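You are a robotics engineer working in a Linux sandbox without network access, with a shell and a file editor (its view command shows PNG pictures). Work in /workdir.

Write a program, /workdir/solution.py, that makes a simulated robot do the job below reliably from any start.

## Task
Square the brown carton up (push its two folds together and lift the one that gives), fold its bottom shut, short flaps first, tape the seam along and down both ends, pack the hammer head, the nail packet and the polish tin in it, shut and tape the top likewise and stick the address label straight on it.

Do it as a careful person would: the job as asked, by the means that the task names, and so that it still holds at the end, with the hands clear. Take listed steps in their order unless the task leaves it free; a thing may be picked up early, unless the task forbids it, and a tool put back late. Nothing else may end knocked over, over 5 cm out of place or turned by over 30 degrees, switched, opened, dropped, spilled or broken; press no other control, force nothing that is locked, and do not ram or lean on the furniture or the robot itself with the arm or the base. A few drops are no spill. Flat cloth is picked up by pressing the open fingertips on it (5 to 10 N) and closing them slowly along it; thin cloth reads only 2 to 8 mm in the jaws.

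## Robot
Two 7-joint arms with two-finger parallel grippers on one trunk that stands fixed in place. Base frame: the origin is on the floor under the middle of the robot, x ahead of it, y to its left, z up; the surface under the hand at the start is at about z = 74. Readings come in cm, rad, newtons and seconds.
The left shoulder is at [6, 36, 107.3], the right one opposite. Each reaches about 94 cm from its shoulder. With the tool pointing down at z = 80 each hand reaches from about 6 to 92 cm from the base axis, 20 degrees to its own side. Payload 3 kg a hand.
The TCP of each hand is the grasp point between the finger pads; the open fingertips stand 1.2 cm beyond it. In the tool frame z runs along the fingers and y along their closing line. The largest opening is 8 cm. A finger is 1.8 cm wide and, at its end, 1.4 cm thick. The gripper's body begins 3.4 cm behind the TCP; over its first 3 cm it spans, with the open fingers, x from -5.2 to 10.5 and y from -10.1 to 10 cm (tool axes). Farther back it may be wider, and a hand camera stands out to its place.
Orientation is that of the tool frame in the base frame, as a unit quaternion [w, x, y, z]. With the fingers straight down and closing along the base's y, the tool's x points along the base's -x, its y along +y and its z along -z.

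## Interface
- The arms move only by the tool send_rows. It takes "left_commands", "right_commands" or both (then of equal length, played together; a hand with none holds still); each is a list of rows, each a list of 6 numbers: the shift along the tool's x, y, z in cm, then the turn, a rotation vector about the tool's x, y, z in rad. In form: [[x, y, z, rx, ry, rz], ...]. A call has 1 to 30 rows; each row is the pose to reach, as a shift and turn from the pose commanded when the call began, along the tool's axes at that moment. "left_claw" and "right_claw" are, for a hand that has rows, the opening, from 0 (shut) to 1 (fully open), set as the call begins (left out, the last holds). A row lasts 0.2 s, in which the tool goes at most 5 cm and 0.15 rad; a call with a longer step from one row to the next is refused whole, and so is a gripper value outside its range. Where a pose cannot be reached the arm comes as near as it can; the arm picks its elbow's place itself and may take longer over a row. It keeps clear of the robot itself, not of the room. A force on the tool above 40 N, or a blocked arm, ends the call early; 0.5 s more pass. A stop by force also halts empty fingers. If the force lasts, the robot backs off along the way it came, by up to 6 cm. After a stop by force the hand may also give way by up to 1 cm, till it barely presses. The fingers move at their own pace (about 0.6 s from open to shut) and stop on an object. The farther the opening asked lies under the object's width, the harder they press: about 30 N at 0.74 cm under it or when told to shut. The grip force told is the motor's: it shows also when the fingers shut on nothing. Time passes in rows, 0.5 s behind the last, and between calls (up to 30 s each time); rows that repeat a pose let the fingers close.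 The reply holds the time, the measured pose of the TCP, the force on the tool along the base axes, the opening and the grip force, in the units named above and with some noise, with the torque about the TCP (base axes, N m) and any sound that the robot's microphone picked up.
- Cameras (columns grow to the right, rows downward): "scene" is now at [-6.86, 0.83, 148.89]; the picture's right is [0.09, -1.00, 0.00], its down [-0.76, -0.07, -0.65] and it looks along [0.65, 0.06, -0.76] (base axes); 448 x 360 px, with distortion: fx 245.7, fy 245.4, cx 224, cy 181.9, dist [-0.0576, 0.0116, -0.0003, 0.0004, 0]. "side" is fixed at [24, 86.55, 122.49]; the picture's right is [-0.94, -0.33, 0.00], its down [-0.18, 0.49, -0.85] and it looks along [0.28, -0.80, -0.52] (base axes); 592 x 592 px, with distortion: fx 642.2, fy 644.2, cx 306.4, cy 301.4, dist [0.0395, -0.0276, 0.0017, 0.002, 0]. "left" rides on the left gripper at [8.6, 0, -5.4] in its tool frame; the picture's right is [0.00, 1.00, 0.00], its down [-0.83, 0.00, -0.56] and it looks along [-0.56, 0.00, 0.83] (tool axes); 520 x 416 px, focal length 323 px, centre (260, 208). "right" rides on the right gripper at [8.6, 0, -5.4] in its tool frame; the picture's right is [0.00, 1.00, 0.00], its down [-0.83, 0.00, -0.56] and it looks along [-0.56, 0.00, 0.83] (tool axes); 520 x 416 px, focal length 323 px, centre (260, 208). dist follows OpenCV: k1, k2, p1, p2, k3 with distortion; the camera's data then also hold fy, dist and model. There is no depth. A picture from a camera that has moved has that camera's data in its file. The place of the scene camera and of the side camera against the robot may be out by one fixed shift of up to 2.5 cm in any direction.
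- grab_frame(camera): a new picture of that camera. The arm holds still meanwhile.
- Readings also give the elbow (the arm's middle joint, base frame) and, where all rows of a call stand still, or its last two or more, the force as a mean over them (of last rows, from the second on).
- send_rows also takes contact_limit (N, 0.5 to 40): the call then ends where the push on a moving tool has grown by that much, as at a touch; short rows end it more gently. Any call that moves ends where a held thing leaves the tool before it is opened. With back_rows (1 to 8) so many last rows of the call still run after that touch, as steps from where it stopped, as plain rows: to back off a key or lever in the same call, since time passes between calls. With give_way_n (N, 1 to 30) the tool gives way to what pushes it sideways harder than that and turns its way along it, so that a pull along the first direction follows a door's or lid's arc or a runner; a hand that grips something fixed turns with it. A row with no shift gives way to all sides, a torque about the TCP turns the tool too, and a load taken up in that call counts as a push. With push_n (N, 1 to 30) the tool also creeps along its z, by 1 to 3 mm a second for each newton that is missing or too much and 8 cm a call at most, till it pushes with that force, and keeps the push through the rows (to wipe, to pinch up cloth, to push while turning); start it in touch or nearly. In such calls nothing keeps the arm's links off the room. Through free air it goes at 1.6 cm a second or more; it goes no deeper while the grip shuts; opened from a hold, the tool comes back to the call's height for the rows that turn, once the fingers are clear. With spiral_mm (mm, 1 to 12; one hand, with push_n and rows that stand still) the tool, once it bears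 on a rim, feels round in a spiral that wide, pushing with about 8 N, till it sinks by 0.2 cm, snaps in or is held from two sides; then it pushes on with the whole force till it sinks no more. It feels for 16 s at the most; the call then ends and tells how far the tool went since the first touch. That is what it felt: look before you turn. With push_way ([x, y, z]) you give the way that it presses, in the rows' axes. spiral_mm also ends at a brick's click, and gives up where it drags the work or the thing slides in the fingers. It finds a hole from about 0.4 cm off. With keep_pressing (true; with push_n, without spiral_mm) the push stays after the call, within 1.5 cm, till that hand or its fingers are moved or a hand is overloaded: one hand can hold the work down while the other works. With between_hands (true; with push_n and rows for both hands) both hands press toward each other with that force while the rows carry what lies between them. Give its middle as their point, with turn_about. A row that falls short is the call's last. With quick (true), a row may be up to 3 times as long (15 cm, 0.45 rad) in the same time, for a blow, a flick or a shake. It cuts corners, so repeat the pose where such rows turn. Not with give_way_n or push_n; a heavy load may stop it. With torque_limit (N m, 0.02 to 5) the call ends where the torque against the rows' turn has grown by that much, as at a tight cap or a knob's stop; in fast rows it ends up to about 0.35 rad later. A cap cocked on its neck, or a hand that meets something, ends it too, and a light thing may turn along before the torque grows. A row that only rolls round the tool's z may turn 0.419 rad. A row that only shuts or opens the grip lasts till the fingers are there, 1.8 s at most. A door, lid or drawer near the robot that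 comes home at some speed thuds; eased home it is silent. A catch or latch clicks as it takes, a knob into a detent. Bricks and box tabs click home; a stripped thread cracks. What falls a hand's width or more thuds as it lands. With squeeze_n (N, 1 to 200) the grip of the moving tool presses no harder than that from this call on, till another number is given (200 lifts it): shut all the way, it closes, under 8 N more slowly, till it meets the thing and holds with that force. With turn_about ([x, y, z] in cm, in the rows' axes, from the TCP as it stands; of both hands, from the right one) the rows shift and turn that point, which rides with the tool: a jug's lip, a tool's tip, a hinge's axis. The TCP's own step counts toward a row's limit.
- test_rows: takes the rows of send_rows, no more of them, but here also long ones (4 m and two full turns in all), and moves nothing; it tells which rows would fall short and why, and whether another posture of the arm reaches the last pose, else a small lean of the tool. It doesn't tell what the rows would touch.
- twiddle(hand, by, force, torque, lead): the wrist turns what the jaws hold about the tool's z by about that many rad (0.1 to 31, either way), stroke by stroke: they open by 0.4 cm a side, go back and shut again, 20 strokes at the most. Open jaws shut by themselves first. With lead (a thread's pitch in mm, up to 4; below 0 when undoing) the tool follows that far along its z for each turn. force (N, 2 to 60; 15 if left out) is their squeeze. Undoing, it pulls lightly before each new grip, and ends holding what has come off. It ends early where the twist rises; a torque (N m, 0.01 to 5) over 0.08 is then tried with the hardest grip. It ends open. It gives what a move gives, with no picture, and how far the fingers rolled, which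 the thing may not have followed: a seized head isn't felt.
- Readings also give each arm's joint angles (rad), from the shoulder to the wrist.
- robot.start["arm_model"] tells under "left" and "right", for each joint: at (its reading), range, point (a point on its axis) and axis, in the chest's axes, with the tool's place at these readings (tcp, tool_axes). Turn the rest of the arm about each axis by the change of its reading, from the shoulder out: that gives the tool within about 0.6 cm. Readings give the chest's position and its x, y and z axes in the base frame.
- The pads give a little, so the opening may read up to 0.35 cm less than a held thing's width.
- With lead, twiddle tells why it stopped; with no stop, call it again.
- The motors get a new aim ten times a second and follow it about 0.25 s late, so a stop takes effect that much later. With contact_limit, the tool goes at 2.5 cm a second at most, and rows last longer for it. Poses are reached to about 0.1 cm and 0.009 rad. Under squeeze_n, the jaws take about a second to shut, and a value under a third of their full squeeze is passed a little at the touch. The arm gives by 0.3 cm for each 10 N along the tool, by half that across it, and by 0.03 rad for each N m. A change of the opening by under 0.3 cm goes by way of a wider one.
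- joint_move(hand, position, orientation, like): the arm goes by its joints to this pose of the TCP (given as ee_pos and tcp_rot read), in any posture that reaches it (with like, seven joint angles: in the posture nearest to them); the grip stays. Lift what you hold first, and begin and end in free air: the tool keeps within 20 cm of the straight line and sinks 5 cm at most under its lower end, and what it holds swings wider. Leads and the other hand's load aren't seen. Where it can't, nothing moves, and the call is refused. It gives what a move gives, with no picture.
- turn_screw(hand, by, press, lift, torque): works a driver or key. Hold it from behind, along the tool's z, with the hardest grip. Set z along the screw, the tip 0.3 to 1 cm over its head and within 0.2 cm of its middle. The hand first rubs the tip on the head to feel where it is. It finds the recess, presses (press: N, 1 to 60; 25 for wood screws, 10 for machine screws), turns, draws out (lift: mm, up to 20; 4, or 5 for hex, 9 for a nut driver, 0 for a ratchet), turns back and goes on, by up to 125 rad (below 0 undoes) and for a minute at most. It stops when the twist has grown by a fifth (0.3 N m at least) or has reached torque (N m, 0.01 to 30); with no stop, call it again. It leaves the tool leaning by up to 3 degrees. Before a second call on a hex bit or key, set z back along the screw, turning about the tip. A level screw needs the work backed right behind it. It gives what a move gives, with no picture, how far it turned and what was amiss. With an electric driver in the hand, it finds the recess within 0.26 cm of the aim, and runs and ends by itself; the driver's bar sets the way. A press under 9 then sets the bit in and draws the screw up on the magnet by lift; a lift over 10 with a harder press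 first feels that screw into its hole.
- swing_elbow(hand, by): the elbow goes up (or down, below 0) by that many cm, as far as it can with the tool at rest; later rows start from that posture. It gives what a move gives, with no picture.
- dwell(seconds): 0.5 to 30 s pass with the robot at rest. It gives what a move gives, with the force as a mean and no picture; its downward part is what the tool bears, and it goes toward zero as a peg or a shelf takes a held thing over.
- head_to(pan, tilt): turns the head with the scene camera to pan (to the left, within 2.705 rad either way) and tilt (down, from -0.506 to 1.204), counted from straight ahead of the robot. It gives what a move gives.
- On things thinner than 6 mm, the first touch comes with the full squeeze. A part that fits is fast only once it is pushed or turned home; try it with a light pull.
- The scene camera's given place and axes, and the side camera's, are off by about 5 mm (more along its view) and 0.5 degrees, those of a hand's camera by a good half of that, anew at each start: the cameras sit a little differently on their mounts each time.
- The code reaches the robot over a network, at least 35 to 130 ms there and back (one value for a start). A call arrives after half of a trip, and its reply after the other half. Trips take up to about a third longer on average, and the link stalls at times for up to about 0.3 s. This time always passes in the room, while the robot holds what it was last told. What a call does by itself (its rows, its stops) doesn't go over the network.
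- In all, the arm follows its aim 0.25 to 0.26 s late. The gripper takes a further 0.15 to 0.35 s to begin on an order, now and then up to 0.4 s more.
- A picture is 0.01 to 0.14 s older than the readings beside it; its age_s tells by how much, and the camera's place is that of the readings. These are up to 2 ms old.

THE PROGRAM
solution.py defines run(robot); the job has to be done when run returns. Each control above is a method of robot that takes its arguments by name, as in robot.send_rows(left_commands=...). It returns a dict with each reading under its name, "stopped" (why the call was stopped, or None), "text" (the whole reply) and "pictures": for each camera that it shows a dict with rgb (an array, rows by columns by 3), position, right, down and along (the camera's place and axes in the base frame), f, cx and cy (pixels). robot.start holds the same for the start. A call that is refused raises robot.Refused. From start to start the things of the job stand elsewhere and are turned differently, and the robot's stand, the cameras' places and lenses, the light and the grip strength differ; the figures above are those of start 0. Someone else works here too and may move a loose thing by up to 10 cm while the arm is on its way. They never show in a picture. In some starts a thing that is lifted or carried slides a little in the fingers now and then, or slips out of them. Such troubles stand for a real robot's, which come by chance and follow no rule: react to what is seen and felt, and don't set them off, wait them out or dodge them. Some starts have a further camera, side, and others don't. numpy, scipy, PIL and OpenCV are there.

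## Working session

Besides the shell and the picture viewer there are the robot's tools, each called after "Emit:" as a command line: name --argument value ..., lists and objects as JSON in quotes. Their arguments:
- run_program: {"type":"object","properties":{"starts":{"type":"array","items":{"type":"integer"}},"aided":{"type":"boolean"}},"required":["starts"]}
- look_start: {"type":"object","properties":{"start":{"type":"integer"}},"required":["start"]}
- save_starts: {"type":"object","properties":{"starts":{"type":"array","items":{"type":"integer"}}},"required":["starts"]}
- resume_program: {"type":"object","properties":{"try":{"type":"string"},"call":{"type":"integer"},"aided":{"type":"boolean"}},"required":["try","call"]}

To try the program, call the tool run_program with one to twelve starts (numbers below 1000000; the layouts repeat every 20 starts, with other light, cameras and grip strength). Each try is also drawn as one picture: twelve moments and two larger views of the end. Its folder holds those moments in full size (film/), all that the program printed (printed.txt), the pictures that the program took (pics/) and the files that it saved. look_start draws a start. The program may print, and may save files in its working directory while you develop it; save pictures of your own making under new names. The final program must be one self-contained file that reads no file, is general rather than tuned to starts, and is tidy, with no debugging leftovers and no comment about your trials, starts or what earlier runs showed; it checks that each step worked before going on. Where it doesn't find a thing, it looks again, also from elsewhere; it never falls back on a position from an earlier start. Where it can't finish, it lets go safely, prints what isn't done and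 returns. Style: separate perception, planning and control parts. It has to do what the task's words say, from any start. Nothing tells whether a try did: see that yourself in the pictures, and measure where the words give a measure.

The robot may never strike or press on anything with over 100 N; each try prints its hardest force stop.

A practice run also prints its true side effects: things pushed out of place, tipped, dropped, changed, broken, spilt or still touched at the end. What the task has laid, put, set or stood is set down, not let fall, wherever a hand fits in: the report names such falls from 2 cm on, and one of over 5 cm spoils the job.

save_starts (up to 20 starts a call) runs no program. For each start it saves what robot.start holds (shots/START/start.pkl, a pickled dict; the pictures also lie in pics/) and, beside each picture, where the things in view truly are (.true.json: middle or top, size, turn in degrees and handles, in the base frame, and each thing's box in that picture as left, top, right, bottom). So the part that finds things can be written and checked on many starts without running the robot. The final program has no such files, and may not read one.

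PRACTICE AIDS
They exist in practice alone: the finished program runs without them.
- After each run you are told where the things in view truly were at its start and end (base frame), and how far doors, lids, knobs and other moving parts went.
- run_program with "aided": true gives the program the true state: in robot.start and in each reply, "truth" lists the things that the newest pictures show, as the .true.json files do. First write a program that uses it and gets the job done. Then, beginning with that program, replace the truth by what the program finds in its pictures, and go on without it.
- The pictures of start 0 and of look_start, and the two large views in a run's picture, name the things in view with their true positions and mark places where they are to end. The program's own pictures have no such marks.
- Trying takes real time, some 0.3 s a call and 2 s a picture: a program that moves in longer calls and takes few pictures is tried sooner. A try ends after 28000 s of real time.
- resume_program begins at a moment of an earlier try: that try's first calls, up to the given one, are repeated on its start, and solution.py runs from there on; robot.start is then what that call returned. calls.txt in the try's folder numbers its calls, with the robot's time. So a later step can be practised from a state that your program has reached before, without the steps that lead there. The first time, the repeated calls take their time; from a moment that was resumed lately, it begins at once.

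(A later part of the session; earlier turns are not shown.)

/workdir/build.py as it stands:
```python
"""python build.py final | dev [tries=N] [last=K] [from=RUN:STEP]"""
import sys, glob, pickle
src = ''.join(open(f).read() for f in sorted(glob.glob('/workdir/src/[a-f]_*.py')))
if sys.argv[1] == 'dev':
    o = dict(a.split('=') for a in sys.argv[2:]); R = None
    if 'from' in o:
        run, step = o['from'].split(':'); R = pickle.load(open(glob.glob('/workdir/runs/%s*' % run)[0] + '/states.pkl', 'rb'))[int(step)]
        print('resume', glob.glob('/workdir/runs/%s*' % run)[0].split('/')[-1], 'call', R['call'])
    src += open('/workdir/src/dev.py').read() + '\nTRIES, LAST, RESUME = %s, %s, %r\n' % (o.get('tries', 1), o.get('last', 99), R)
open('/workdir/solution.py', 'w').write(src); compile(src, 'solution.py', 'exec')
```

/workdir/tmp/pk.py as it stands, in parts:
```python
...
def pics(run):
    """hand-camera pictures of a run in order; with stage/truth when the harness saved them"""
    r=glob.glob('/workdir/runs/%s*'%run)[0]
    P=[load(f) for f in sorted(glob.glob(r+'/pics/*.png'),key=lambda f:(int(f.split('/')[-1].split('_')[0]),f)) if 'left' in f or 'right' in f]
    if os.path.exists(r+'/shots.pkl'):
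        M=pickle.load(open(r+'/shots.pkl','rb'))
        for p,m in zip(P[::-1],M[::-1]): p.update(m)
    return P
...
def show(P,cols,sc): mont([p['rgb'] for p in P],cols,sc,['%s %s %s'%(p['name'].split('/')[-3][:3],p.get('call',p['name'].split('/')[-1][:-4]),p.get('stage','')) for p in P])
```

```bash
cd /workdir && cat src/f_job.py
```

```text
# ======================================================================================================
# The job
# ======================================================================================================

def check(condition, complaint):
    if not condition:
        raise Trouble(complaint)


class Job:
    """The steps of the job, each of which looks first, acts and then checks its result."""

    def __init__(self, robot):
        self.hands = Hands(robot)
        self.first_views = [View.of(hand, picture) for hand, picture in robot.start['pictures'].items() if hand in SIDE]
        self.cameras = self.table = self.site = self.carton = None
        self.places = {}        # the frame of each thing that lies on the table
        self.held = None        # the hand that carries something and the pose in which it took it

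    def steps(self):
        return [('find the things', self.survey),
                ('lay the flat carton in a free place', self.lay_out),
                ('square the carton up', self.square_up),
                ('stand the carton on its top', self.stand_up),
                ('fold the short bottom flaps', self.fold_short_flaps),
                ('turn the seam into reach', self.spin),
                ('shut and tape the bottom', self.shut_and_tape),
                ('turn the carton upright', self.overturn),
                ('spread the long top flaps', self.splay),
                *[(f'pack the {item.name}', lambda item=item: self.pack(item)) for item in ITEMS],
                ('fold the short top flaps', self.fold_short_flaps),
                ('shut and tape the top', self.shut_and_tape),
                ('stick the label on', self.label)]

    # ---- looking

    @property
    def height(self):
        return TABLE_HEIGHT + TRAVEL_HEIGHT

    def view(self, hand):
        return self.cameras.develop(self.hands.view(hand))

    def parts(self, *leaving_out):
        """The parts of all that is on the table, but for some things."""
        parts = [part for thing, place in self.places.items() if thing not in leaving_out for part in place.place(thing.bulk)]
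        return parts + (self.carton.bulk if self.carton and FLAT not in leaving_out else [])

    def photograph(self, viewpoints):
        views = []
        for numbers in viewpoints:
            self.hands.travel(self.height, BASE.moved(TABLE_HEIGHT * EZ), FULL_OPENING, hold=3, **survey_poses(*numbers))
            views += [self.hands.view(hand) for hand in SIDE]
        return views

    def find(self, thing, views, reach=None):
        """Look for a thing in some views, within a reach of its last place or anywhere, and note where it is."""
        allowed = on_table(self.table) & (within(self.places[thing], reach) if reach else True)
        arguments = (views, TABLE_HEIGHT, self.parts(thing), allowed)
        found = (find_feeder(*arguments) if thing is FEEDER else find_flat(*arguments, self.places.get(FLAT)) if thing is FLAT
                 else find_thing(thing, *arguments))
        if found:
            self.places[thing] = found
        return found

    def find_again(self, thing, views):
        """Look for a thing near its last place, and then all over the table."""
        found = self.find(thing, views, 14)
        for viewpoints in (SURVEY, SECOND_SURVEY):
            if not found and not self.pinning:
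                views = views + [self.cameras.develop(view) for view in self.photograph(viewpoints)]
                found = self.find(thing, views)
        check(found, f'the {thing.name} is not to be seen')
        return found

    def look_out(self):
        """Views from two opposite corners of the site."""
        self.hands.travel(self.height, self.site, FULL_OPENING, hold=3, **lookout_poses())
        for hand in SIDE:
            self.hands.unwind(hand)
        return [self.view(hand) for hand in SIDE]

    def look_at_carton(self):
        views = self.look_out()
        found = find_carton(views, self.carton, ())
        if not found:
            views += [self.cameras.develop(view) for view in self.photograph(SURVEY)]
            found = find_carton(views, self.carton, ())
        check(found, 'the carton does not look as it should')
        self.carton = found
        return views

    def survey(self):
        views, wanted = list(self.first_views), (LEAFLET, FEEDER, GUN, FLAT, TIN, PACKET, HAMMER)
        for viewpoints in (SURVEY, SECOND_SURVEY):
            views += self.photograph(viewpoints)
            self.cameras, self.places = Cameras(views, TABLE_HEIGHT), {}
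            developed = [self.cameras.develop(view) for view in views]
            self.table = find_table(developed, TABLE_HEIGHT)
            missing = [thing.name for thing in wanted if not self.find(thing, developed)]
            if not missing:
                break
        check(not missing, 'not found: ' + ', '.join(missing))
        self.site = choose_site(self.parts(FLAT, *ITEMS), self.table, TABLE_HEIGHT)

    # ---- handling loose things

    pinning = False

    def make_way(self, hand, goal):
        """Park the other hand if it stands near the way to a goal."""
        other, = set(SIDE) - {hand}
        if not self.pinning and SIDE[hand] * (goal[0] - self.hands.aim[other][0])[1] < 34:
            self.hands.travel(self.height, **{other: (vec(44, 54 * SIDE[other], self.height + 4), upright())})

    def approach(self, thing, plan, height=13.0):
        """Bring a hand over a thing until it has seen it stay in place. plan() gives the hand, its pose and maybe more."""
        for _ in range(4):
            hand, pose, *more = plan()
            before = self.places[thing]
            self.make_way(hand, pose)
            over = shifted(pose, height * EZ)
            self.hands.travel(self.height, opening=FULL_OPENING, hold=3, **{hand: over})
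            now = self.find_again(thing, [self.view(hand)]).nearest_turn(before, min(thing.period, 180) if thing in ITEMS else 360)
            if before.gap(now) < 1.2 and abs(now.yaw - before.yaw) < 10 and np.allclose(self.hands.aim[hand][0], over[0], atol=1):
                return hand, now.pose(before.local_pose(pose)), *more
        raise Trouble(f'the {thing.name} does not stay in one place')

    def take(self, thing, hand, pose, width, opening):
        self.hands.go(hand, shifted(pose, 4.5 * EZ), opening=opening)
        check(not self.hands.touch(hand, pose, 6, step=0.6), f'the fingers met something beside the {thing.name}')
        self.hands.grip(hand, 0)
        check(abs(self.hands.width(hand) - width) < 0.6, f'the {thing.name} is not in the fingers')
        self.held = hand, pose

    def set_down(self, hand, pose):
        """Lower what a hand holds until it, or the hand, is borne, and let go."""
        self.hands.touch(hand, shifted(pose, -1.5 * EZ), 3)
        self.hands.grip(hand, self.hands.width(hand) + 1.2, 4)
        self.held = None
        self.hands.shift(hand, 14 * EZ)

    def put_back(self):
        hand, pose = self.held
        self.hands.go(hand, shifted(pose, 18 * EZ), shifted(pose, 2.5 * EZ), hold=3)
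        self.set_down(hand, pose)

    def drag(self, item, good):
        """Drag an item under the fingertips to a good place."""
        def plan():
            found = plan_drag(item, self.places[item], Obstacles(self.parts(item)), self.table, good)
            check(found, f'there is no free place for the {item.name}')
            return found

        hand, pose, shift = self.approach(item, plan)
        self.hands.go(hand, shifted(pose, 0.8 * EZ), opening=0)
        self.hands.push(8, **{hand: []})
        self.hands.push(8, step=1.0, hold=2, **{hand: [shifted(self.hands.aim[hand], shift)]})
        self.hands.shift(hand, 3 * EZ, 13 * EZ)
        self.hands.grip(hand, FULL_OPENING)
        self.places[item] = Frame(self.places[item].origin + shift, self.places[item].yaw)
        self.find_again(item, [self.view(hand)])

    def clear_away(self, space):
        """Drag the items out of a space (points)."""
        def room(item, place):
            return Obstacles(place.place(item.parts)).clearance(space)

        for _ in range(6):
            in_the_way = [item for item in ITEMS if item in self.places and room(item, self.places[item]) < 1.0]
            if not in_the_way:
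                return
            item = min(in_the_way, key=lambda item: -self.places[item].gap(self.site))
            fixed = Obstacles(self.parts(FLAT, item))
            self.drag(item, lambda place: room(item, place) > 2.2 and plan_grasp(item, place, fixed))
        raise Trouble('the items stay in the way')

    # ---- squaring up

    def lay_out(self):
        goal = self.site.moved(FLAT_FROM_SITE)
        for attempt in range(4):
            flat = self.places[FLAT]
            end = Frame(goal.origin, flat.yaw - np.clip(flat.yaw, -95, 95))
            way, swept = plan_slide(flat, end, self.parts(FLAT, *ITEMS), self.parts(FLAT, LEAFLET, FEEDER, GUN), self.table)
            self.clear_away(np.vstack([swept, self.site.to_base(working_space())]))
            self.find_again(FLAT, self.look_out())
            if self.places[FLAT].gap(goal) < 1.0 and abs(self.places[FLAT].yaw) < 3:
                return
            if self.places[FLAT].gap(flat) < 1.2:
                self.slide(self.places[FLAT], way)
                self.find_again(FLAT, self.look_out())
                if self.places[FLAT].gap(goal) < 1.0 and abs(self.places[FLAT].yaw) < 3:
                    return
        raise Trouble('the flat carton did not follow the fingers')

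    def slide(self, flat, way):
        hands = self.hands
        hands.travel(self.height, flat, 2.5, **sliding_poses(way[-1].yaw - flat.yaw, 2.2))
        hands.push(8, left=[], right=[])
        for first in range(0, len(way), 20):
            grip, part = {hand: flat.local_pose(hands.aim[hand]) for hand in SIDE}, way[first:first + 20]
            hands.push(8, step=2.0, swing=0.1, hold=2, **together(*[held_at(frame, grip) for frame in part]))
            flat = self.places[FLAT] = part[-1]

    def square_up(self):
        """Push the folds together, lift the right one, and bend the walls past square, since they spring back."""
        hands, flat = self.hands, self.places[FLAT]
        hands.travel(self.height, flat, FULL_OPENING, **fold_grip(1.5, 0.8))
        hands.push(4, left=[], right=[])
        flat = flat.moved(EZ * np.mean([flat.to_local(hands.pose(hand)[0])[2] - pose[0][2] + (0.2 if hand == 'left' else 0.35)
                                        for hand, pose in fold_grip(0).items()]))
        hands.move(flat, step=0.4, **together(fold_grip(1.5), fold_grip(0.5)))
        hands.move(flat, step=0.15, hold=3, **together(fold_grip(-0.3)))
        check(3 < hands.load('left', 'right') < 22, 'the folds are not between the fingers')
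        hands.shift('right', 1.2 * EZ, step=0.3)
        hands.move(flat, step=0.15, hold=3, **together(opening_poses(*OPENING[0])))
        hands.move(flat, hold=3, **opening_way(OPENING[:3]))
        check(1.5 < hands.load('left', 'right') < 18, 'the fold did not give')
        del self.places[FLAT]
        self.carton = Carton(flat.moved((0, -3, 0)), (88,))
        hands.move(flat, hold=3, **opening_way(OPENING[2:]))
        hands.wait(25)
        hands.move(flat, hold=3, **opening_way(EASING))
        hands.move(step=0.6, **{hand: [shifted(hands.aim[hand], flat.axes @ by)] for hand, by in (('left', (0, 5, 3)), ('right', (0, -6, 0)))})
        self.look_at_carton()
        check(72 < self.carton.bends[0] < 105, 'the carton is not square')

    def turn_over(self, grip, start, end, heights, opening):
        """Squeeze the carton between the hands, turn it as grip says at some heights and set it down; start and end lie at its middle."""
        hands, squeeze = self.hands, -0.24
        hands.travel(self.height, start, opening, **grip(0, 3))
        hands.move(start, step=0.8, **together(grip(0, 1)))
        hands.move(start, step=0.3, hold=3, **together(grip(0, squeeze)))
        check(2.5 < hands.load('left', 'right') < 20, 'the carton is not between the hands')
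        frames = [start.toward(end, share) for share in np.linspace(0, 1, len(heights))]
        hands.move(step=1.5, swing=0.1, hold=2, **together(*[
            held_at(Frame(vec(*frame.origin[:2], TABLE_HEIGHT + height), frame.yaw), grip(share, squeeze))
            for frame, share, height in zip(frames, np.linspace(0, 1, len(heights)), heights)]))
        hands.move(end.moved(EZ), step=1.5, **together(grip(1, squeeze)))
        hands.move(end, step=0.4, hold=2, **together(grip(1, squeeze)))
        hands.move(end, step=0.6, **together(grip(1, 1), grip(1, 4)))

    def stand_up(self):
        shares = np.linspace(0, 1, 10)
        self.turn_over(standing_grip, self.carton.frame.moved(FLANK * EZ), self.site.moved(BOTTOM_UP.middle * EZ),
                       FLANK + 1 + 4.3 * shares + 3 * sin(180 * shares), 4.4)
        self.carton = Carton(self.site.moved(turn=-90), (0, 0, 0), BOTTOM_UP)
        self.look_at_carton()

    def overturn(self):
        end = self.site.moved(turn=SEAM_YAW)
        self.turn_over(overturning_grip, self.carton.frame.moved(BOTTOM_UP.middle * EZ), end.moved((UPRIGHT.middle + 0.1) * EZ),
                       17.5 - 2.5 * np.linspace(0, 1, 17) ** 3, 5.6)
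        self.carton = Carton(end, (0, 0, 0), UPRIGHT)
        self.look_at_carton()

    # ---- folding

    def sweep(self, poses, *keys, **options):
        """Move through poses(angle, reach) for some (angle, reach) keys."""
        return self.hands.move(self.carton.frame, step=1.0, hold=2, **options, **together(*[poses(*key) for key in keys]))

    def fold_short_flaps(self):
        """Bend the short flaps far past level and hold them, so that they stay level when let go."""
        def poses(angle, reach):
            return short_flap_poses(self.carton.stance, angle, reach)

        self.hands.travel(self.height, self.carton.frame, FULL_OPENING, **poses(-25, 5.5))
        self.sweep(poses, (0, 5), (30, 4.5), (60, 4), (90, 3.3), (110, 3.2), (128, 3.2))
        for angle in range(136, 169, 8):
            self.sweep(poses, (angle, 3.2))
            if self.hands.load('left', 'right') > 12:
                break
        self.hands.wait(15 if angle > 160 else 90)
        self.sweep(poses, (110, 3), (70, 3), (30, 5))
        self.carton = replace(self.carton, bends=self.carton.bends[:2] + (90,))
        self.look_at_carton()

    def spin(self):
        """Turn the carton on the table by one of its long flaps."""
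        hands, start, end = self.hands, self.carton.frame, self.site.moved(turn=SEAM_YAW)
        hands.travel(self.height, start, 4, left=flap_pinch(10))
        check(not hands.touch('left', flap_pinch(5.1), 4, start), 'the fingers met the flap')
        hands.grip('left', 0)
        check(0.1 < hands.width('left') < 1, 'the flap is not in the fingers')
        hands.go('left', *[start.toward(end, share).pose(flap_pinch(5.1)) for share in np.linspace(0, 1, 9)], swing=0.08, hold=2)
        hands.grip('left', 3.2, 4)
        self.carton = replace(self.carton, frame=end)
        self.look_at_carton()
        check(abs(self.carton.frame.yaw - end.yaw) < 10, 'the carton did not turn with its flap')

    def splay(self):
        """Bend the long flaps outward until they stay level, so that a hand can reach deep into the carton."""
        self.hands.travel(self.height, self.carton.frame, 4, **splaying_poses(10, 9))
        self.sweep(splaying_poses, (10, 6), (-10, 5.5), (-30, 5), *[(angle, 4.2) for angle in range(-50, -156, -15)])
        self.hands.wait(10)
        self.sweep(splaying_poses, *[(angle, 4.5) for angle in range(-140, -49, 15)], (-40, 9))
        self.carton = replace(self.carton, bends=(-92, -92, 0))
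        self.look_at_carton()
        check(max(self.carton.bends[:2]) < -70, 'the long flaps did not stay spread')

    def raise_long_flaps(self):
        start = min(self.carton.bends[:2]) - 14
        self.hands.travel(self.height, self.carton.frame, 4, **raising_poses(start, 10))
        self.sweep(raising_poses, (start, 6.2), *[(angle, np.interp(angle, (-75, 10), (6.2, 5))) for angle in np.linspace(start, 10, 7)])
        self.hands.wait(8)
        self.sweep(raising_poses, (-15, 5.5), (-35, 6), (-50, 9))
        self.carton = replace(self.carton, bends=(-22, -22, 90))
        self.look_at_carton()

    def shut_long_flaps(self):
        """Fold both long flaps, and end with the left hand pressing on both, astride the seam."""
        hands, frame, stance = self.hands, self.carton.frame, self.carton.stance

        def both(angle, reach):
            return long_flap_poses(stance, angle, reach)

        def left(angle, reach):
            return {'left': both(angle, reach)['left']}

        def straddle(angle, reach):
            return {'left': straddling_pose(stance, angle, reach)}

        start = min(*self.carton.bends[:2], 0) - 22
        hands.travel(self.height, frame, 1.0, **both(start, 9))
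        self.sweep(both, (start, 5.5))
        jammed = self.sweep(both, (-10, 5.5), (15, 5), (30, 5), (45, 5), (60, 5), (75, 4.6), limits={'contact_limit': 16})
        check(not jammed, 'the long flaps catch on the short ones')
        self.sweep(both, (85, 4.2), (93, 4))
        hands.wait(10)
        self.sweep(left, (60, 5), (30, 5), (0, 6), (-10, 8))
        hands.travel(frame.origin[2] + stance.top + 10, frame, STRADDLE_OPENING, **straddle(-10, 8))
        self.sweep(straddle, (-5, 6), (20, 5.2), (40, 5), (60, 4.5), (75, 4.2), (88, 3.8))
        hands.push(18, keep=True, left=[])
        self.pinning = True
        check(abs(frame.to_local(hands.pose('left')[0])[2] - straddle(90, 3.8)['left'][0][2]) < 0.7, 'the long flaps do not lie flat')
        hands.shift('right', (1, -1, 3), (3, -8, 8), frame=frame)
        self.carton = replace(self.carton, bends=(90, 90, 90))

    # ---- taping

    def roller(self):
        """Where the right hand means the gun's roller to be, in the carton's frame."""
        position, axes = self.carton.frame.local_pose(self.hands.aim['right'])
        return position + axes @ ROLLER_IN_HAND

    def roll(self, *keys, force=None, way=None, **options):
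        """Take the roller through (x, z, tilt) keys, pressing along a way if a force is given."""
        poses, frame = [roller_pose(*key) for key in keys], self.carton.frame
        if force:
            return self.hands.push(force, unit(way), frame, **{'step': 0.5, 'hold': 3, **options}, right=poses)
        return self.hands.go('right', *poses, frame=frame, **{'step': 0.4, 'swing': 0.05, 'hold': 4, **options})

    def tape_far_end(self):
        """Press the roller on the far wall, roll it up and take it over the edge."""
        hands, frame, top, low = self.hands, self.carton.frame, self.carton.stance.top, leg_end(self.carton.stance)
        wanted, give = 5.2, 0.15

        def pressure():
            return (frame.axes.T @ hands.force('right'))[0]

        x = END + ROLLER_RADIUS
        self.roll((x + 3, top + 3, FAR_TILT, -12), (x + 3, top + 1, FAR_TILT), (x + 1.5, low, FAR_TILT), step=4, swing=0.12)
        x -= wanted * give
        for z, tilt in ((low, FAR_TILT), (low + 2, FAR_TILT), (top - 0.6, FAR_TILT), (top - 0.6, -5)):
            for _ in range(4):
                self.roll((x, z, tilt))
                if abs(pressure() - wanted) < 0.9:
                    break
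                x += np.clip((pressure() - wanted) * give, -0.6, 0.6)
            check(2.5 < pressure() < 9, 'the roller does not bear on the far wall')
        self.roll((x, top + 0.6, -5), (x - 0.3, top + 1.3, -5), (END - 0.4, top + 1.6, -5))
        for _ in range(3):
            if pressure() > 2.5:
                self.roll((END - 0.4, self.roller()[2] + 0.4, -5))

    def tape_seam(self):
        hands, frame, stance = self.hands, self.carton.frame, self.carton.stance
        for x in (END - 0.4, 7.5, 5):
            self.roll((x, self.roller()[2], -5), force=8, way=-EZ)
        hands.shift('left', (-1, 0, 3), (-3, 8, 5), frame=frame, step=2)
        hands.go('left', shifted(steadying_pose(stance, 4), (-3, 4, 0)), steadying_pose(stance, 2), steadying_pose(stance, 0.4), frame=frame, step=2)
        hands.push(15, keep=True, left=[])
        for x, tilt in ((-3, -20), (0.4 - END, -35)):
            self.roll((x, self.roller()[2], tilt), force=8, way=-EZ)

    def tape_near_end(self):
        """Roll round the near edge and down the wall, and tip the gun up until its blade cuts the tape."""
        edge, low = self.roller()[2] - 1.0, leg_end(self.carton.stance)
        self.roll(*[(-END - sin(angle), edge + cos(angle), np.interp(angle, (0, 90), (-38, NEAR_TILT))) for angle in range(0, 91, 15)],
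                  force=6, way=EX - EZ, step=0.15)
        for z in (self.carton.stance.top - 0.8, low + 1.5, low):
            self.roll((self.roller()[0], z, NEAR_TILT), force=5, way=EX, step=0.3)
        wall = self.roller()[0] + ROLLER_RADIUS
        for tilt in (-55, -45, -41, -38, -35, -32):
            self.hands.go('right', cutting_pose(wall, low, tilt), frame=self.carton.frame, step=0.5, swing=0.05, hold=2)
            if self.hands.heard('snap'):
                break
        check(self.hands.heard('snap'), 'the tape was not cut')
        top = self.carton.stance.top
        self.roll((wall - 4.5, low, tilt), (wall - 4.5, top + 3, -35), (-6, top + 3, -35, -14), step=3, swing=0.12, hold=1)

    def shut_and_tape(self):
        if min(self.carton.bends[:2]) < -50:
            self.raise_long_flaps()
        self.shut_long_flaps()
        hand, pose = self.approach(GUN, lambda: ('right', self.places[GUN].pose(GUN_GRASP)), 17)
        self.take(GUN, hand, pose, GUN_HANDLE, 4.8)
        self.hands.shift(hand, 2 * EZ, (10 + self.carton.stance.top) * EZ)
        self.tape_far_end()
        self.tape_seam()
        self.tape_near_end()
        self.put_back()
        self.hands.shift('left', (0, 2, 4), frame=self.carton.frame)
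        self.pinning = False
        seam, legs = measure_tape(self.look_at_carton(), self.carton)
        self.note('tape', seam, legs)
        check(seam > 0.9 and min(legs) > 3, 'the tape does not run along the seam and down both ends')

    def note(self, *what):
        pass

    # ---- packing

    def pack(self, item):
        hands, frame = self.hands, self.carton.frame

        def grasp(place):
            return plan_grasp(item, place, Obstacles(self.parts(item)))

        def plan():
            found = grasp(self.places[item])
            check(found, f'no hand gets at the {item.name}')
            return found

        if not grasp(self.places[item]):
            self.drag(item, grasp)
        hand, pose = self.approach(item, plan)
        self.take(item, hand, pose, item.size[1], grasp_opening(item))
        x, y, yaw = PACKING[item]
        aside = frame.to_local(pose[0])[1]
        height = CARRY_HEIGHT if abs(aside) > 15 else CARRY_HEIGHT + 7
        hands.travel(TABLE_HEIGHT + height, frame, **{hand: (vec(x, np.sign(aside) * 16, height), upright(yaw))})
        hands.go(hand, *[(vec(x, y, z), upright(yaw)) for z in (height, UPRIGHT.top - 1)], frame=frame, step=3, hold=3)
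        check(abs(hands.width(hand) - item.size[1]) < 0.6, f'the {item.name} slipped out')
        self.set_down(hand, frame.pose((vec(x, y, UPRIGHT.top - 3), upright(yaw))))
        del self.places[item]
        hands.shift(hand, 6 * EZ, opening=FULL_OPENING, hold=3)
        self.view(hand)
        self.look_at_carton()

    # ---- labelling

    def label(self):
        hands = self.hands
        hand, _ = self.approach(FEEDER, lambda: ('left', self.places[FEEDER].pose((vec(-4, 0, FEEDER_TOP), upright()))), 11)
        feeder, frame = self.places[FEEDER], self.carton.frame
        around, held = label_scoop()
        hands.travel(TABLE_HEIGHT + 20, feeder, 2.2, left=shifted(around, (-3.5, 0, 0)))
        hands.go('left', around, frame=feeder, step=0.8, hold=2)
        hands.go('left', around, held, frame=feeder, step=0.35, hold=4, opening=0)
        hands.shift('left', (0.3, 0, 2), (1.5, 0, 5), (2, 0, 10), frame=feeder, step=0.5, hold=2)
        self.view('left')
        hands.travel(TABLE_HEIGHT + 22, frame, left=label_laying_pose(5.9, 8))
        hands.go('left', *[label_laying_pose(*key) for key in ((6.3, 5.8), (7.2, 4.5), (7.8, 3.5))], frame=frame, step=0.4, hold=2)
        self.view('left')
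        self.view('right')
        hands.travel(self.height, frame, 0, right=shifted(label_pinning_pose(5), (0, -2, 0)))
        hands.go('right', label_pinning_pose(0.8), frame=frame, step=1.5)
        hands.push(6, keep=True, right=[])
        hands.grip('left', 1.6, 4)
        hands.shift('left', (-1, 0.5, 0), (-2.5, 1.5, 0), (-4, 4, 1), frame=frame, step=0.4)
        hands.shift('right', 4 * EZ, step=1.5)
        hands.travel(self.height, self.site, FULL_OPENING, left=lookout_poses()['left'])
        for x in (3.3, 1.1, -1.1, -3.3):
            hands.travel(frame.origin[2] + UPRIGHT.top + 5, frame, 1.6, right=tip_at(LABEL_PLACE + vec(x, 0, 0.6), upright()))
            hands.push(6, right=[])
        views = self.look_at_carton()
        frame = self.carton.frame
        label = find_thing(LABEL, views, frame.origin[2] + UPRIGHT.top, (), within(frame, 11))
        check(label, 'the label is not on the carton')
        self.note('label', frame.to_local(label.origin), wrap(label.yaw - frame.yaw, 180))
        check(abs(wrap(label.yaw - frame.yaw, 180)) < 5, 'the label is not straight')

    # ---- giving up a step

    def let_go(self):
        """Put back what a hand still carries and draw both hands out of the work."""
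        hands = self.hands
        if self.held and hands.width(self.held[0]) > 1:
            hands.shift(self.held[0], 12 * EZ, step=2)
            self.put_back()
        self.held, self.pinning = None, False
        hands.move(step=1.0, **{hand: [shifted(hands.aim[hand], -4 * hands.aim[hand][1][:, 2])] for hand in SIDE})


def run(robot):
    job = Job(robot)
    steps = job.steps()
    for done, (name, step) in enumerate(steps):
        for _ in range(3):
            try:
                step()
                break
            except (Trouble, robot.Refused) as trouble:
                print(f'Trying to {name}: {trouble}.')
                job.let_go()
        else:
            print('Not done: ' + '; '.join(name for name, _ in steps[done:]) + '.')
            return
```

```bash
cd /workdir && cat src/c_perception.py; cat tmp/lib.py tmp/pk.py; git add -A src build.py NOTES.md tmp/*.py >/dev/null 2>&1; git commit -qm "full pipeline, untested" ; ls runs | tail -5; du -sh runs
```

```text
# ======================================================================================================
# Perception
# ======================================================================================================

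@dataclass(frozen=True)
class View:
    """A hand camera's picture with the camera's place; the columns of axes are its right, down and along."""
    hand: str
    rgb: np.ndarray
    position: np.ndarray
    axes: np.ndarray
    focal: float
    centre: np.ndarray
    tint: np.ndarray = None     # log of red/green, green/blue and brightness, each against the table's
    valid: np.ndarray = None    # pixels that the fingers do not hide

    @staticmethod
    def of(hand, picture):
        axes = np.column_stack([picture[name] for name in ('right', 'down', 'along')])
        return View(hand, picture['rgb'], vec(*picture['position']), Rotation.from_matrix(axes).as_matrix(),
                    picture['f'], vec(picture['cx'], picture['cy']) - 0.5)

    def remounted(self, mount):
        """The view with its camera shifted (cm) and turned (degrees) in its own axes."""
        return replace(self, position=self.position + self.axes @ mount[:3], axes=self.axes @ rot(mount[3:], 1.0))

    def project(self, points):
        local = (points - self.position) @ self.axes
        return self.centre + self.focal * local[..., :2] / np.maximum(local[..., 2:], 1.0)

    def rays(self, pixels):
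        return unit(np.column_stack([(pixels - self.centre) / self.focal, np.ones(len(pixels))]) @ self.axes.T)

    def sample(self, image, points):
        """Values of an image where points (rows by columns by 3) are seen; zero outside the picture."""
        pixels = self.project(points).astype(np.float32)
        return cv2.remap(image.astype(np.float32), pixels[..., 0], pixels[..., 1], cv2.INTER_LINEAR)


def finger_free(shape):
    """Mask of the pixels that the open fingers leave free."""
    rows, columns = np.indices(shape[:2]) / vec(*shape[:2])[:, None, None]
    return ((rows < 0.66) | (np.abs(columns - 0.5) < 0.19)).astype(np.float32)


def calibrate_mounts(views, table):
    """Shift and turn of each hand's camera on its mount, such that features seen twice line up."""
    sift = cv2.SIFT_create(nfeatures=1500, contrastThreshold=0.012)
    features = [sift.detectAndCompute(cv2.cvtColor(view.rgb, cv2.COLOR_RGB2GRAY), finger_free(view.rgb.shape).astype(np.uint8))
                for view in views]
    pairs = []
    for (i, (points_i, marks_i)), (j, (points_j, marks_j)) in itertools.combinations(enumerate(features), 2):
        if min(len(points_i), len(points_j)) < 2:
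            continue
        matches = [m for m, second in cv2.BFMatcher().knnMatch(marks_i, marks_j, k=2) if m.distance < 0.8 * second.distance]
        if matches:
            pairs.append((i, j, np.array([points_i[m.queryIdx].pt for m in matches]) - 0.25,
                          np.array([points_j[m.trainIdx].pt for m in matches]) - 0.25))

    def misses(mounts):
        """For each match, by how much its two rays miss each other and at what height."""
        moved = [view.remounted(mounts[:6] if view.hand == 'left' else mounts[6:]) for view in views]
        gaps, heights = [], []
        for i, j, pixels_i, pixels_j in pairs:
            first, second, offset = moved[i].rays(pixels_i), moved[j].rays(pixels_j), moved[j].position - moved[i].position
            normal = np.cross(first, second)
            size = np.linalg.norm(normal, axis=1) + 1e-9
            gaps.append(normal @ offset / size)
            heights.append(moved[i].position[2] + first[:, 2] * np.sum(np.cross(offset, second) * normal, axis=1) / size ** 2)
        return np.concatenate(gaps), np.concatenate(heights) - table

    mounts = np.zeros(12)
    if pairs:
        gaps, heights = misses(mounts)
        good = (np.abs(gaps) < 1.5) & (heights > -2.5) & (heights < 30)
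        for scale in (0.3, 0.1, 0.05):
            mounts = optimize.least_squares(lambda m: np.r_[misses(m)[0][good], 0.15 * m], mounts, loss='cauchy', f_scale=scale).x
    return {'left': mounts[:6], 'right': mounts[6:]}


def log_colours(rgb):
    red, green, blue = np.log(cv2.GaussianBlur(rgb.astype(np.float32), (0, 0), 1.0) + 6).transpose(2, 0, 1)
    return np.dstack([red - green, green - blue, (red + green + blue) / 3])


class Cameras:
    """Knows how the hand cameras sit on their mounts and how the table looks to each."""

    def __init__(self, views, table):
        self.mounts = calibrate_mounts(views, table)
        ahead = np.dstack([*np.meshgrid(np.arange(45.0, 65), np.arange(-50.0, 60)), np.full((110, 20), table)])
        self.table_colour = {
            hand: np.median(np.vstack([view.sample(log_colours(view.rgb), ahead)[view.sample(finger_free(view.rgb.shape), ahead) > 0.99]
                                       for view in views if view.hand == hand]), axis=0) for hand in SIDE}

    def develop(self, view):
        return replace(view.remounted(self.mounts[view.hand]), valid=finger_free(view.rgb.shape),
                       tint=log_colours(view.rgb) - self.table_colour[view.hand])


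def ramp(values, against, certain):
    """Evidence that goes from -1 at one value to 1 at the other."""
    return np.clip(2 * (values - against) / (certain - against) - 1, -1, 1)


def evidence(view, colour):
    """How much each pixel speaks for a colour, from -1 to 1."""
    redness, yellowness, lightness = view.tint.transpose(2, 0, 1)
    warmth = redness + yellowness
    grey = ramp(warmth, -0.06, -0.25)
    if colour == 'blue':
        values = np.minimum(grey, cv2.dilate(ramp(warmth, -0.56, -0.72), np.ones((61, 61))))
    elif colour == 'white':
        values = cv2.morphologyEx(np.minimum(grey, ramp(lightness, 0.0, 0.5)), cv2.MORPH_CLOSE, np.ones((9, 9)))
    else:
        values = {'grey': grey, 'wood': -grey, 'red': ramp(redness, 0.1, 0.3), 'card': ramp(yellowness, 0.02, 0.1),
                  'tape': ramp(yellowness, 0.3, 0.5)}[colour]
    return cv2.GaussianBlur(values.astype(np.float32), (0, 0), 1.2)


def fill_parts(shape, outlines):
    """Mask of the convex hulls of some sets of pixels."""
    mask = np.zeros(shape, np.uint8)
    for pixels in outlines:
        cv2.fillConvexPoly(mask, cv2.convexHull(np.rint(16 * np.clip(pixels, -2000, 2500)).astype(np.int32)), 1, shift=4)
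    return mask


def silhouette(view, parts):
    return fill_parts(view.rgb.shape[:2], [view.project(part) for part in parts])


CELL = 0.5
PLAN = np.dstack(np.meshgrid(np.arange(10, 115, CELL), np.arange(-70, 85, CELL)))


def within(frame, reach):
    """The plan's cells near a frame."""
    return np.linalg.norm(PLAN - frame.origin[:2], axis=2) < reach


def on_table(table):
    """The plan's cells inside the table's outline."""
    return fill_parts(PLAN.shape[:2], [(table[:, 0] - PLAN[0, 0]) / CELL]) > 0


class Search:
    """Looks for a shape of one colour in some views, disregarding what other, known parts cover."""

    def __init__(self, views, colour, known=()):
        self.views = views
        self.weights = [view.valid * (1 - cv2.dilate(silhouette(view, known), np.ones((5, 5)))) for view in views]
        self.maps = [evidence(view, colour) * weight for view, weight in zip(views, self.weights)]

    def at(self, points):
        """The evidence at points (rows by columns by 3); zero where no view shows them."""
        total = sum(view.sample(values, points) for view, values in zip(self.views, self.maps))
        return total / (0.3 + sum(view.sample(weight, points) for view, weight in zip(self.views, self.weights)))

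    def plan(self, height):
        return self.at(np.dstack([PLAN, np.full(PLAN.shape[:2], height)])).astype(np.float32)

    def spot(self, parts, height, yaws, allowed):
        """The (x, y, yaw) among the allowed cells at which the parts' footprint stands out best at a height."""
        plan = self.plan(height)
        reach = int(np.linalg.norm(np.vstack(parts)[:, :2], axis=1).max() / CELL) + 5
        best, found = -np.inf, None
        for yaw in yaws:
            inside = fill_parts((2 * reach + 1,) * 2, [(part @ rot(EZ, yaw).T)[:, :2] / CELL + reach for part in parts]).astype(np.float32)
            around = cv2.dilate(inside, np.ones((9, 9))) - inside
            response = np.where(allowed, cv2.filter2D(plan, -1, inside / inside.sum() - around / around.sum()), -9)
            if response.max() > best:
                best, found = response.max(), vec(*PLAN[np.unravel_index(response.argmax(), response.shape)], yaw)
        return found

    def score(self, parts):
        return sum(np.vdot(silhouette(view, parts), values) for view, values in zip(self.views, self.maps))

    def fit(self, model, guess, steps):
        """The parameters, from a guess on, at which a model's silhouette covers the most evidence."""
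        for share in (1.0, 0.4, 0.15):
            simplex = guess + np.vstack([np.zeros(len(guess)), share * np.diag(steps)])
            guess = optimize.minimize(lambda p: -self.score(model(p)), guess, method='Nelder-Mead',
                                      options={'initial_simplex': simplex, 'xatol': 0.02, 'fatol': np.inf, 'maxfev': 50 * len(guess)}).x
        return guess

    def contrast(self, parts):
        """Mean evidence inside the silhouette less that around it: near 2 for a perfect match."""
        sums = np.zeros((2, 2))
        for view, values, weight in zip(self.views, self.maps, self.weights):
            inside = silhouette(view, parts)
            for k, mask in enumerate((inside, cv2.dilate(inside, np.ones((21, 21))) - inside)):
                sums[k] += np.vdot(mask, values), np.vdot(mask, weight)
        inside, around = sums[:, 0] / (sums[:, 1] + 100)
        return inside - around


GOOD_CONTRAST = 0.95


def level_frame(parameters, level):
    return Frame(vec(*parameters[:2], level), wrap(parameters[2]))


def find_thing(thing, views, level, known, allowed):
    """The frame of a thing that stands on a level among the allowed cells, or None."""
    search = Search(views, thing.colour, known)
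    if thing is LEAFLET:
        guess = search.spot(thing.parts, level, range(-30, 31, 10), allowed)
    else:
        guess = search.spot(thing.parts, level + thing.size[2], np.arange(0, thing.period, 8), allowed)

    def model(parameters):
        return level_frame(parameters, level).place(thing.parts)

    found = search.fit(model, guess, (1, 1, 5))
    return level_frame(found, level) if search.contrast(model(found)) > GOOD_CONTRAST else None


def find_table(views, level):
    """Outline (x, y) of the part of the table that the views show."""
    wood = cv2.morphologyEx((Search(views, 'wood').plan(level) > 0.4).astype(np.uint8), cv2.MORPH_OPEN, np.ones((7, 7)))
    _, patches, stats, _ = cv2.connectedComponentsWithStats(wood)
    return cv2.convexHull(PLAN[patches == 1 + stats[1:, cv2.CC_STAT_AREA].argmax()].astype(np.float32))


def find_feeder(views, level, known, allowed):
    """The feeder's frame, with x along its label and away from the label's free end, or None."""
    body = find_thing(FEEDER, views, level, known, allowed)
    label = body and find_thing(LABEL, views, level + FEEDER_TOP, (), within(body, 6))
    if not label:
        return None
    yaw = label.yaw if label.to_local(body.origin)[0] > 0 else wrap(label.yaw + 180)
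    return Frame(label.origin, yaw).moved((-LABEL_ON_FEEDER, 0, -FEEDER_TOP))


def find_flat(views, level, known, allowed, last=None):
    """The flat carton's frame, or None. Its last frame, or else the slots between its upper flaps, tell its ends apart."""
    frame = find_thing(FLAT, views, level, known, allowed)
    if frame is None:
        return None

    def slot_darkness(candidate):
        strips = candidate.to_base(box(np.r_[-10.5:-5.4:0.5, 5.5:10.6:0.5], np.arange(1.5, 4.6, 0.15), (1.0,)).reshape(22, -1, 3))
        seen = [view.sample(view.tint[..., 2], strips).mean(axis=0) for view in views if view.sample(view.valid, strips).min() > 0.99]
        return np.mean([np.median(profile) - profile.min() for profile in seen]) if seen else 0.0

    frame = frame.nearest_turn(last, 180) if last else max((frame, Frame(frame.origin, wrap(frame.yaw + 180))), key=slot_darkness)
    search = Search(views, FLAT.colour, known)
    return level_frame(search.fit(lambda p: level_frame(p, level).place(FLAT.parts), vec(*frame.origin[:2], frame.yaw), (0.4, 0.4, 2)), level)


def find_carton(views, guess, known):
    """The opened carton, near a guess and of its stance, or None."""
    search = Search(views, 'card', known)

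    def carton(parameters):
        bends = tuple(parameters[3:]) or guess.bends
        return replace(guess, frame=level_frame(parameters, guess.frame.origin[2]), bends=bends)

    place = search.fit(lambda p: carton(p).bulk, vec(*guess.frame.origin[:2], guess.frame.yaw), (3, 3, 8))
    found = carton(search.fit(lambda p: carton(p).bulk, np.r_[place, guess.bends], (0.7, 0.7, 3) + (15,) * len(guess.bends)))
    return found if search.contrast(found.bulk) > GOOD_CONTRAST else None


def measure_tape(views, carton):
    """The share of the seam that tape covers, and how far it runs down the far and the near end."""
    frame, top = carton.frame, carton.stance.top
    across = (-1.2, -0.6, 0.6, 1.2)
    seam = Search(views, 'tape').at(frame.to_base(box(np.arange(-9.5, 9.6, 0.5), across, (top,)).reshape(-1, 4, 3)))
    legs = []
    for side in (1, -1):
        facing = [view for view in views if side * frame.to_local(view.position)[0] > END + 3]
        wall = frame.to_base(box((side * END,), across, top - np.arange(0.5, 4.6, 0.25)).reshape(4, -1, 3))
        legs.append(0.25 * (1 + np.sum(Search(facing, 'tape').at(wall).mean(axis=0) > 0)) if facing else 0.0)
    return np.mean(seam.mean(axis=1) > 0), legs
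import sys,time,pickle,glob,os; sys.path.insert(0,'/workdir/tmp')
from pk import *
from truth import truth
exec(''.join(open(f).read() for f in sorted(glob.glob('/workdir/src/[a-f]_*.py'))))
np.set_printoptions(precision=2,suppress=True,linewidth=200)
def prep(P,n=8):
    V=[View.of(p['cam'],p) for p in P]; C=Cameras(V[:n],74.0); return [C.develop(v) for v in V]
def draw(v,parts,im=None,col=(0,255,0)):
    im=v.rgb.copy() if im is None else im
    c,_=cv2.findContours(silhouette(v,parts),cv2.RETR_LIST,cv2.CHAIN_APPROX_NONE); cv2.drawContours(im,c,-1,col,1); return im
def fs(f): return 'None' if f is None else '(%.1f,%.1f,%.1f)'%(*f.origin[:2],f.yaw)
import pickle,glob,cv2,numpy as np,sys,json,os
def load(f):
    d=json.load(open(f[:-4]+'.json')); d={k:np.array(v) if isinstance(v,list) else v for k,v in d.items()}; d['rgb']=cv2.imread(f)[...,::-1].copy(); d['name']=f; d['cam']=f[:-4].split('_')[-1]; return d
def pics(run):
    """hand-camera pictures of a run in order; with stage/truth when the harness saved them"""
    r=glob.glob('/workdir/runs/%s*'%run)[0]
    P=[load(f) for f in sorted(glob.glob(r+'/pics/*.png'),key=lambda f:(int(f.split('/')[-1].split('_')[0]),f)) if 'left' in f or 'right' in f]
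    if os.path.exists(r+'/shots.pkl'):
        M=pickle.load(open(r+'/shots.pkl','rb'))
        for p,m in zip(P[::-1],M[::-1]): p.update(m)
    return P
def mont(ims,cols,sc=1,names=None,out='/workdir/tmp/m.png'):
    h=max(i.shape[0] for i in ims); w=max(i.shape[1] for i in ims); T=[]
    for k,i in enumerate(ims):
        t=np.zeros((h,w,3),np.uint8); t[:i.shape[0],:i.shape[1]]=i[...,::-1] if i.ndim==3 else i[...,None]
        t=cv2.resize(t,None,fx=sc,fy=sc,interpolation=cv2.INTER_CUBIC if sc>1 else cv2.INTER_AREA)
        if names: cv2.putText(t,names[k],(3,14),0,0.45,(0,255,255),1)
        T.append(t)
    while len(T)%cols: T.append(T[0]*0)
    cv2.imwrite(out,np.vstack([np.hstack(T[i:i+cols]) for i in range(0,len(T),cols)]))
def show(P,cols,sc): mont([p['rgb'] for p in P],cols,sc,['%s %s %s'%(p['name'].split('/')[-3][:3],p.get('call',p['name'].split('/')[-1][:-4]),p.get('stage','')) for p in P])
038_start0
039_start0
040_start10
040_start15
040_start8
478M	runsbash: git: command not found
```

```bash
cd /workdir && python build.py dev && cat .gitignore 2>/dev/null; df -h /workdir | tail -1
```

```text
runs/
shots/
pics/
start0/
tmp/*.png
/dev/vda        252G  2.0G   80G   3% /
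```

```bash
cd /workdir && mkdir -p bak && cp -r src bak/src_040
```

```text
(no output)
```

Emit:
run_program --starts '[0]' --aided true

```text
start 0: the program ran to its end; ended at 29 s after 16 calls; force stops 1, the hardest at 40 N; side effects: none; picture: runs/041_start0/film.png
truly, at the start (base frame, cm): brown carton middle [51.0, 19.0, 74.2], turned -90.0 degrees; hammer head middle [41.1, 45.2, 75.5], turned -103.0 degrees; brown carton inside top [47.0, 19.0, 81.3], turned -90.0 degrees; nail packet middle [50.7, 35.5, 75.4], turned -49.0 degrees; polish tin middle [45.3, -30.5, 75.6], turned -61.0 degrees; address label middle [61.3, 43.0, 81.5], turned -90.0 degrees; brown carton back top flap middle [59.1, 5.0, 75.1], turned to 0.0 degrees (shut 90.0, open 0.0); brown carton back wall middle [51.0, 5.0, 75.1], turned to 178.0 degrees (shut 90.0, open 0.0); red tape gun middle [57.4, -16.6, 76.9], turned 10.0 degrees; brown carton back bottom flap middle [42.9, 5.0, 75.1], turned to 0.0 degrees (shut 90.0, open 0.0); brown carton front top flap middle [59.1, 19.0, 74.2], turned to 0.0 degrees (shut 90.0, open 0.0); brown carton left top flap middle [58.7, 22.0, 74.8], turned to 0.0 degrees (shut 90.0, open 0.0); brown carton left wall middle [51.0, 22.0, 74.8], turned to 2.0 degrees (shut 90.0, open 0.0); brown carton left bottom flap middle [43.3, 22.0, 74.8], turned to 0.0 degrees (shut 90.0, open 0.0); brown carton front bottom flap middle [42.9, 19.0, 74.2], turned to 0.0 degrees (shut 90.0, open 0.0); label feeder middle [65.1, 43.0, 77.7], turned -90.0 degrees
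truly, at the end (base frame, cm): brown carton middle [51.0, 19.0, 74.2], turned -90.0 degrees; hammer head middle [41.1, 45.2, 75.5], turned -103.0 degrees; brown carton inside top [47.0, 19.0, 81.3], turned -90.0 degrees; nail packet middle [50.7, 35.5, 75.4], turned -49.0 degrees; polish tin middle [45.3, -30.5, 75.6], turned -61.0 degrees; address label middle [61.3, 43.0, 81.5], turned -90.0 degrees; red tape gun middle [57.4, -16.6, 76.9], turned 10.0 degrees; brown carton left top flap middle [58.7, 22.0, 74.8], turned to 0.0 degrees (shut 90.0, open 0.0); brown carton front top flap middle [59.1, 19.0, 74.2], turned to 0.0 degrees (shut 90.0, open 0.0); brown carton back top flap middle [59.1, 5.0, 75.1], turned to 0.0 degrees (shut 90.0, open 0.0); brown carton left wall middle [51.0, 22.0, 74.8], turned to 2.0 degrees (shut 90.0, open 0.0); brown carton back wall middle [51.0, 5.0, 75.1], turned to 178.0 degrees (shut 90.0, open 0.0); leaflet middle [85.9, 12.0, 87.3], turned -90.0 degrees; brown carton left bottom flap middle [43.3, 22.0, 74.8], turned to 0.0 degrees (shut 90.0, open 0.0); brown carton front bottom flap middle [42.9, 19.0, 74.2], turned to 0.0 degrees (shut 90.0, open 0.0); brown carton back bottom flap middle [42.9, 5.0, 75.1], turned to 0.0 degrees (shut 90.0, open 0.0)
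truly, parts that move: brown carton back top flap turns from 90 (shut) to 0 (open) degrees: 0 at the start, 0 to 0 on the way, 0 at the end; brown carton back wall turns from 90 (shut) to 0 (open) degrees: 178 at the start, 178 to 178 on the way, 178 at the end; brown carton back bottom flap turns from 90 (shut) to 0 (open) degrees: 0 at the start, 0 to 0 on the way, 0 at the end; brown carton front top flap turns from 90 (shut) to 0 (open) degrees: 0 at the start, 0 to 0 on the way, 0 at the end; brown carton left top flap turns from 90 (shut) to 0 (open) degrees: 0 at the start, 0 to 0 on the way, 0 at the end; brown carton left wall turns from 90 (shut) to 0 (open) degrees: 2 at the start, 2 to 2 on the way, 2 at the end; brown carton left bottom flap turns from 90 (shut) to 0 (open) degrees: 0 at the start, 0 to 0 on the way, 0 at the end; brown carton front bottom flap turns from 90 (shut) to 0 (open) degrees: 0 at the start, 0 to 0 on the way, 0 at the end
call 16, find the things: a move was stopped (stopped in row 9 (right hand): the force on the tool passed its limit at 40 N (the readings are from after the stop) (hand on the other arm); the commanded pose is now the measured
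```

```bash
cd /workdir && cat runs/041_start0/log.txt && python - <<'E'
import sys; sys.path.insert(0,'tmp')
from pk import *
P=pics('041'); show(P,4,0.7)
E
```

```text
== 0 find the things site None
1 s0 send   L[53.7 27.9 37.5] F[-0.2 -0.4 -0.6] T0.03 w7.99 R[53.6 -16.  37.6] F[0.2 0.4 -0.1] T0.03 w8.03  
2 s0 picture left
3 s0 picture right
4 s0 send   L[49. 28.8 36.9] F[-0.1 -0.9 -0.1] T0.04 w7.99 R[49. -16.9 36.9] F[0.2 -0.5 0.2] T0.02 w8.03  
5 s0 picture left
6 s0 picture right
7 s0 send   L[64.1 26.6 38.3] F[0.  0.2 -0.2] T0.05 w7.99 R[64.1 -14.7 38.3] F[0.2 -0.6 -0.5] T0.04 w8.03  
8 s0 picture left
9 s0 picture right
   found leaflet (76.5,11.8,-0.3) [([85.9, 12.0], -90.0, 0)]
   found label feeder (65.2,43.0,0.2) [([65.1, 43.0], -90.0, 0)]
   found tape gun (57.6,-16.7,10.3) [([57.4, -16.6], 10.0, 0)]
   found brown carton None 
   found polish tin (45.3,-30.6,1.8) [([45.3, -30.5], -61.0, 0)]
   found nail packet (50.9,35.4,132.0) [([50.7, 35.5], -49.0, 0)]
   found hammer head (41.3,45.1,-102.9) [([41.1, 45.2], -103.0, 0)]
10 s0 send   L[50.1 50.9 35.9] F[1.1 -0.5 0.6] T0.02 w7.99 R[50.1 -38.9 36. ] F[0.7 -0.6 -0.7] T0.05 w8.03  
11 s0 picture left
12 s0 picture right
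13 s0 send   L[68.8 45.5 38.9] F[0.4 -0.1 0. ] T0.01 w7.99 R[68.9 -33.6 38.8] F[0.1 -0.8 -0.4] T0.03 w8.03  
14 s0 picture left
15 s0 picture right
16 s0 send   L[59.6 16.6 38.7] F[0.8 2. 0.3] T0.27 w7.99 R[59.7 -4.5 38.5] F[-0.2 -2.3 0.8] T0.23 w8.03 stopped in row 9 (right hand): the force on the tool passed its limit at 40 N (the readings are from after the stop) (hand on the other arm); the commanded pose is now the measured one ['left hand out of reach, approached as far as the arm can: row 9 (row 9: the arm would meet the other arm; short by 3.0 cm and 0.017 rad)', 'right hand out of reach, approached as far as the arm can: row 9 (row 9: the arm would meet the other arm; short by 3.1 cm and 0.017 rad)', 'stopped in row 9 (right hand): the force on the tool passed its limit at 40 N (the readings are from after the stop) (hand on the other arm); the comm']
   TROUBLE a move was stopped (stopped in row 9 (right hand): the force on the tool passed its limit at 40 N (the readings are from after the stop) (hand on the other arm); the commanded pose is now the measured one) ['survey', 'photograph', 'travel', 'move']
```

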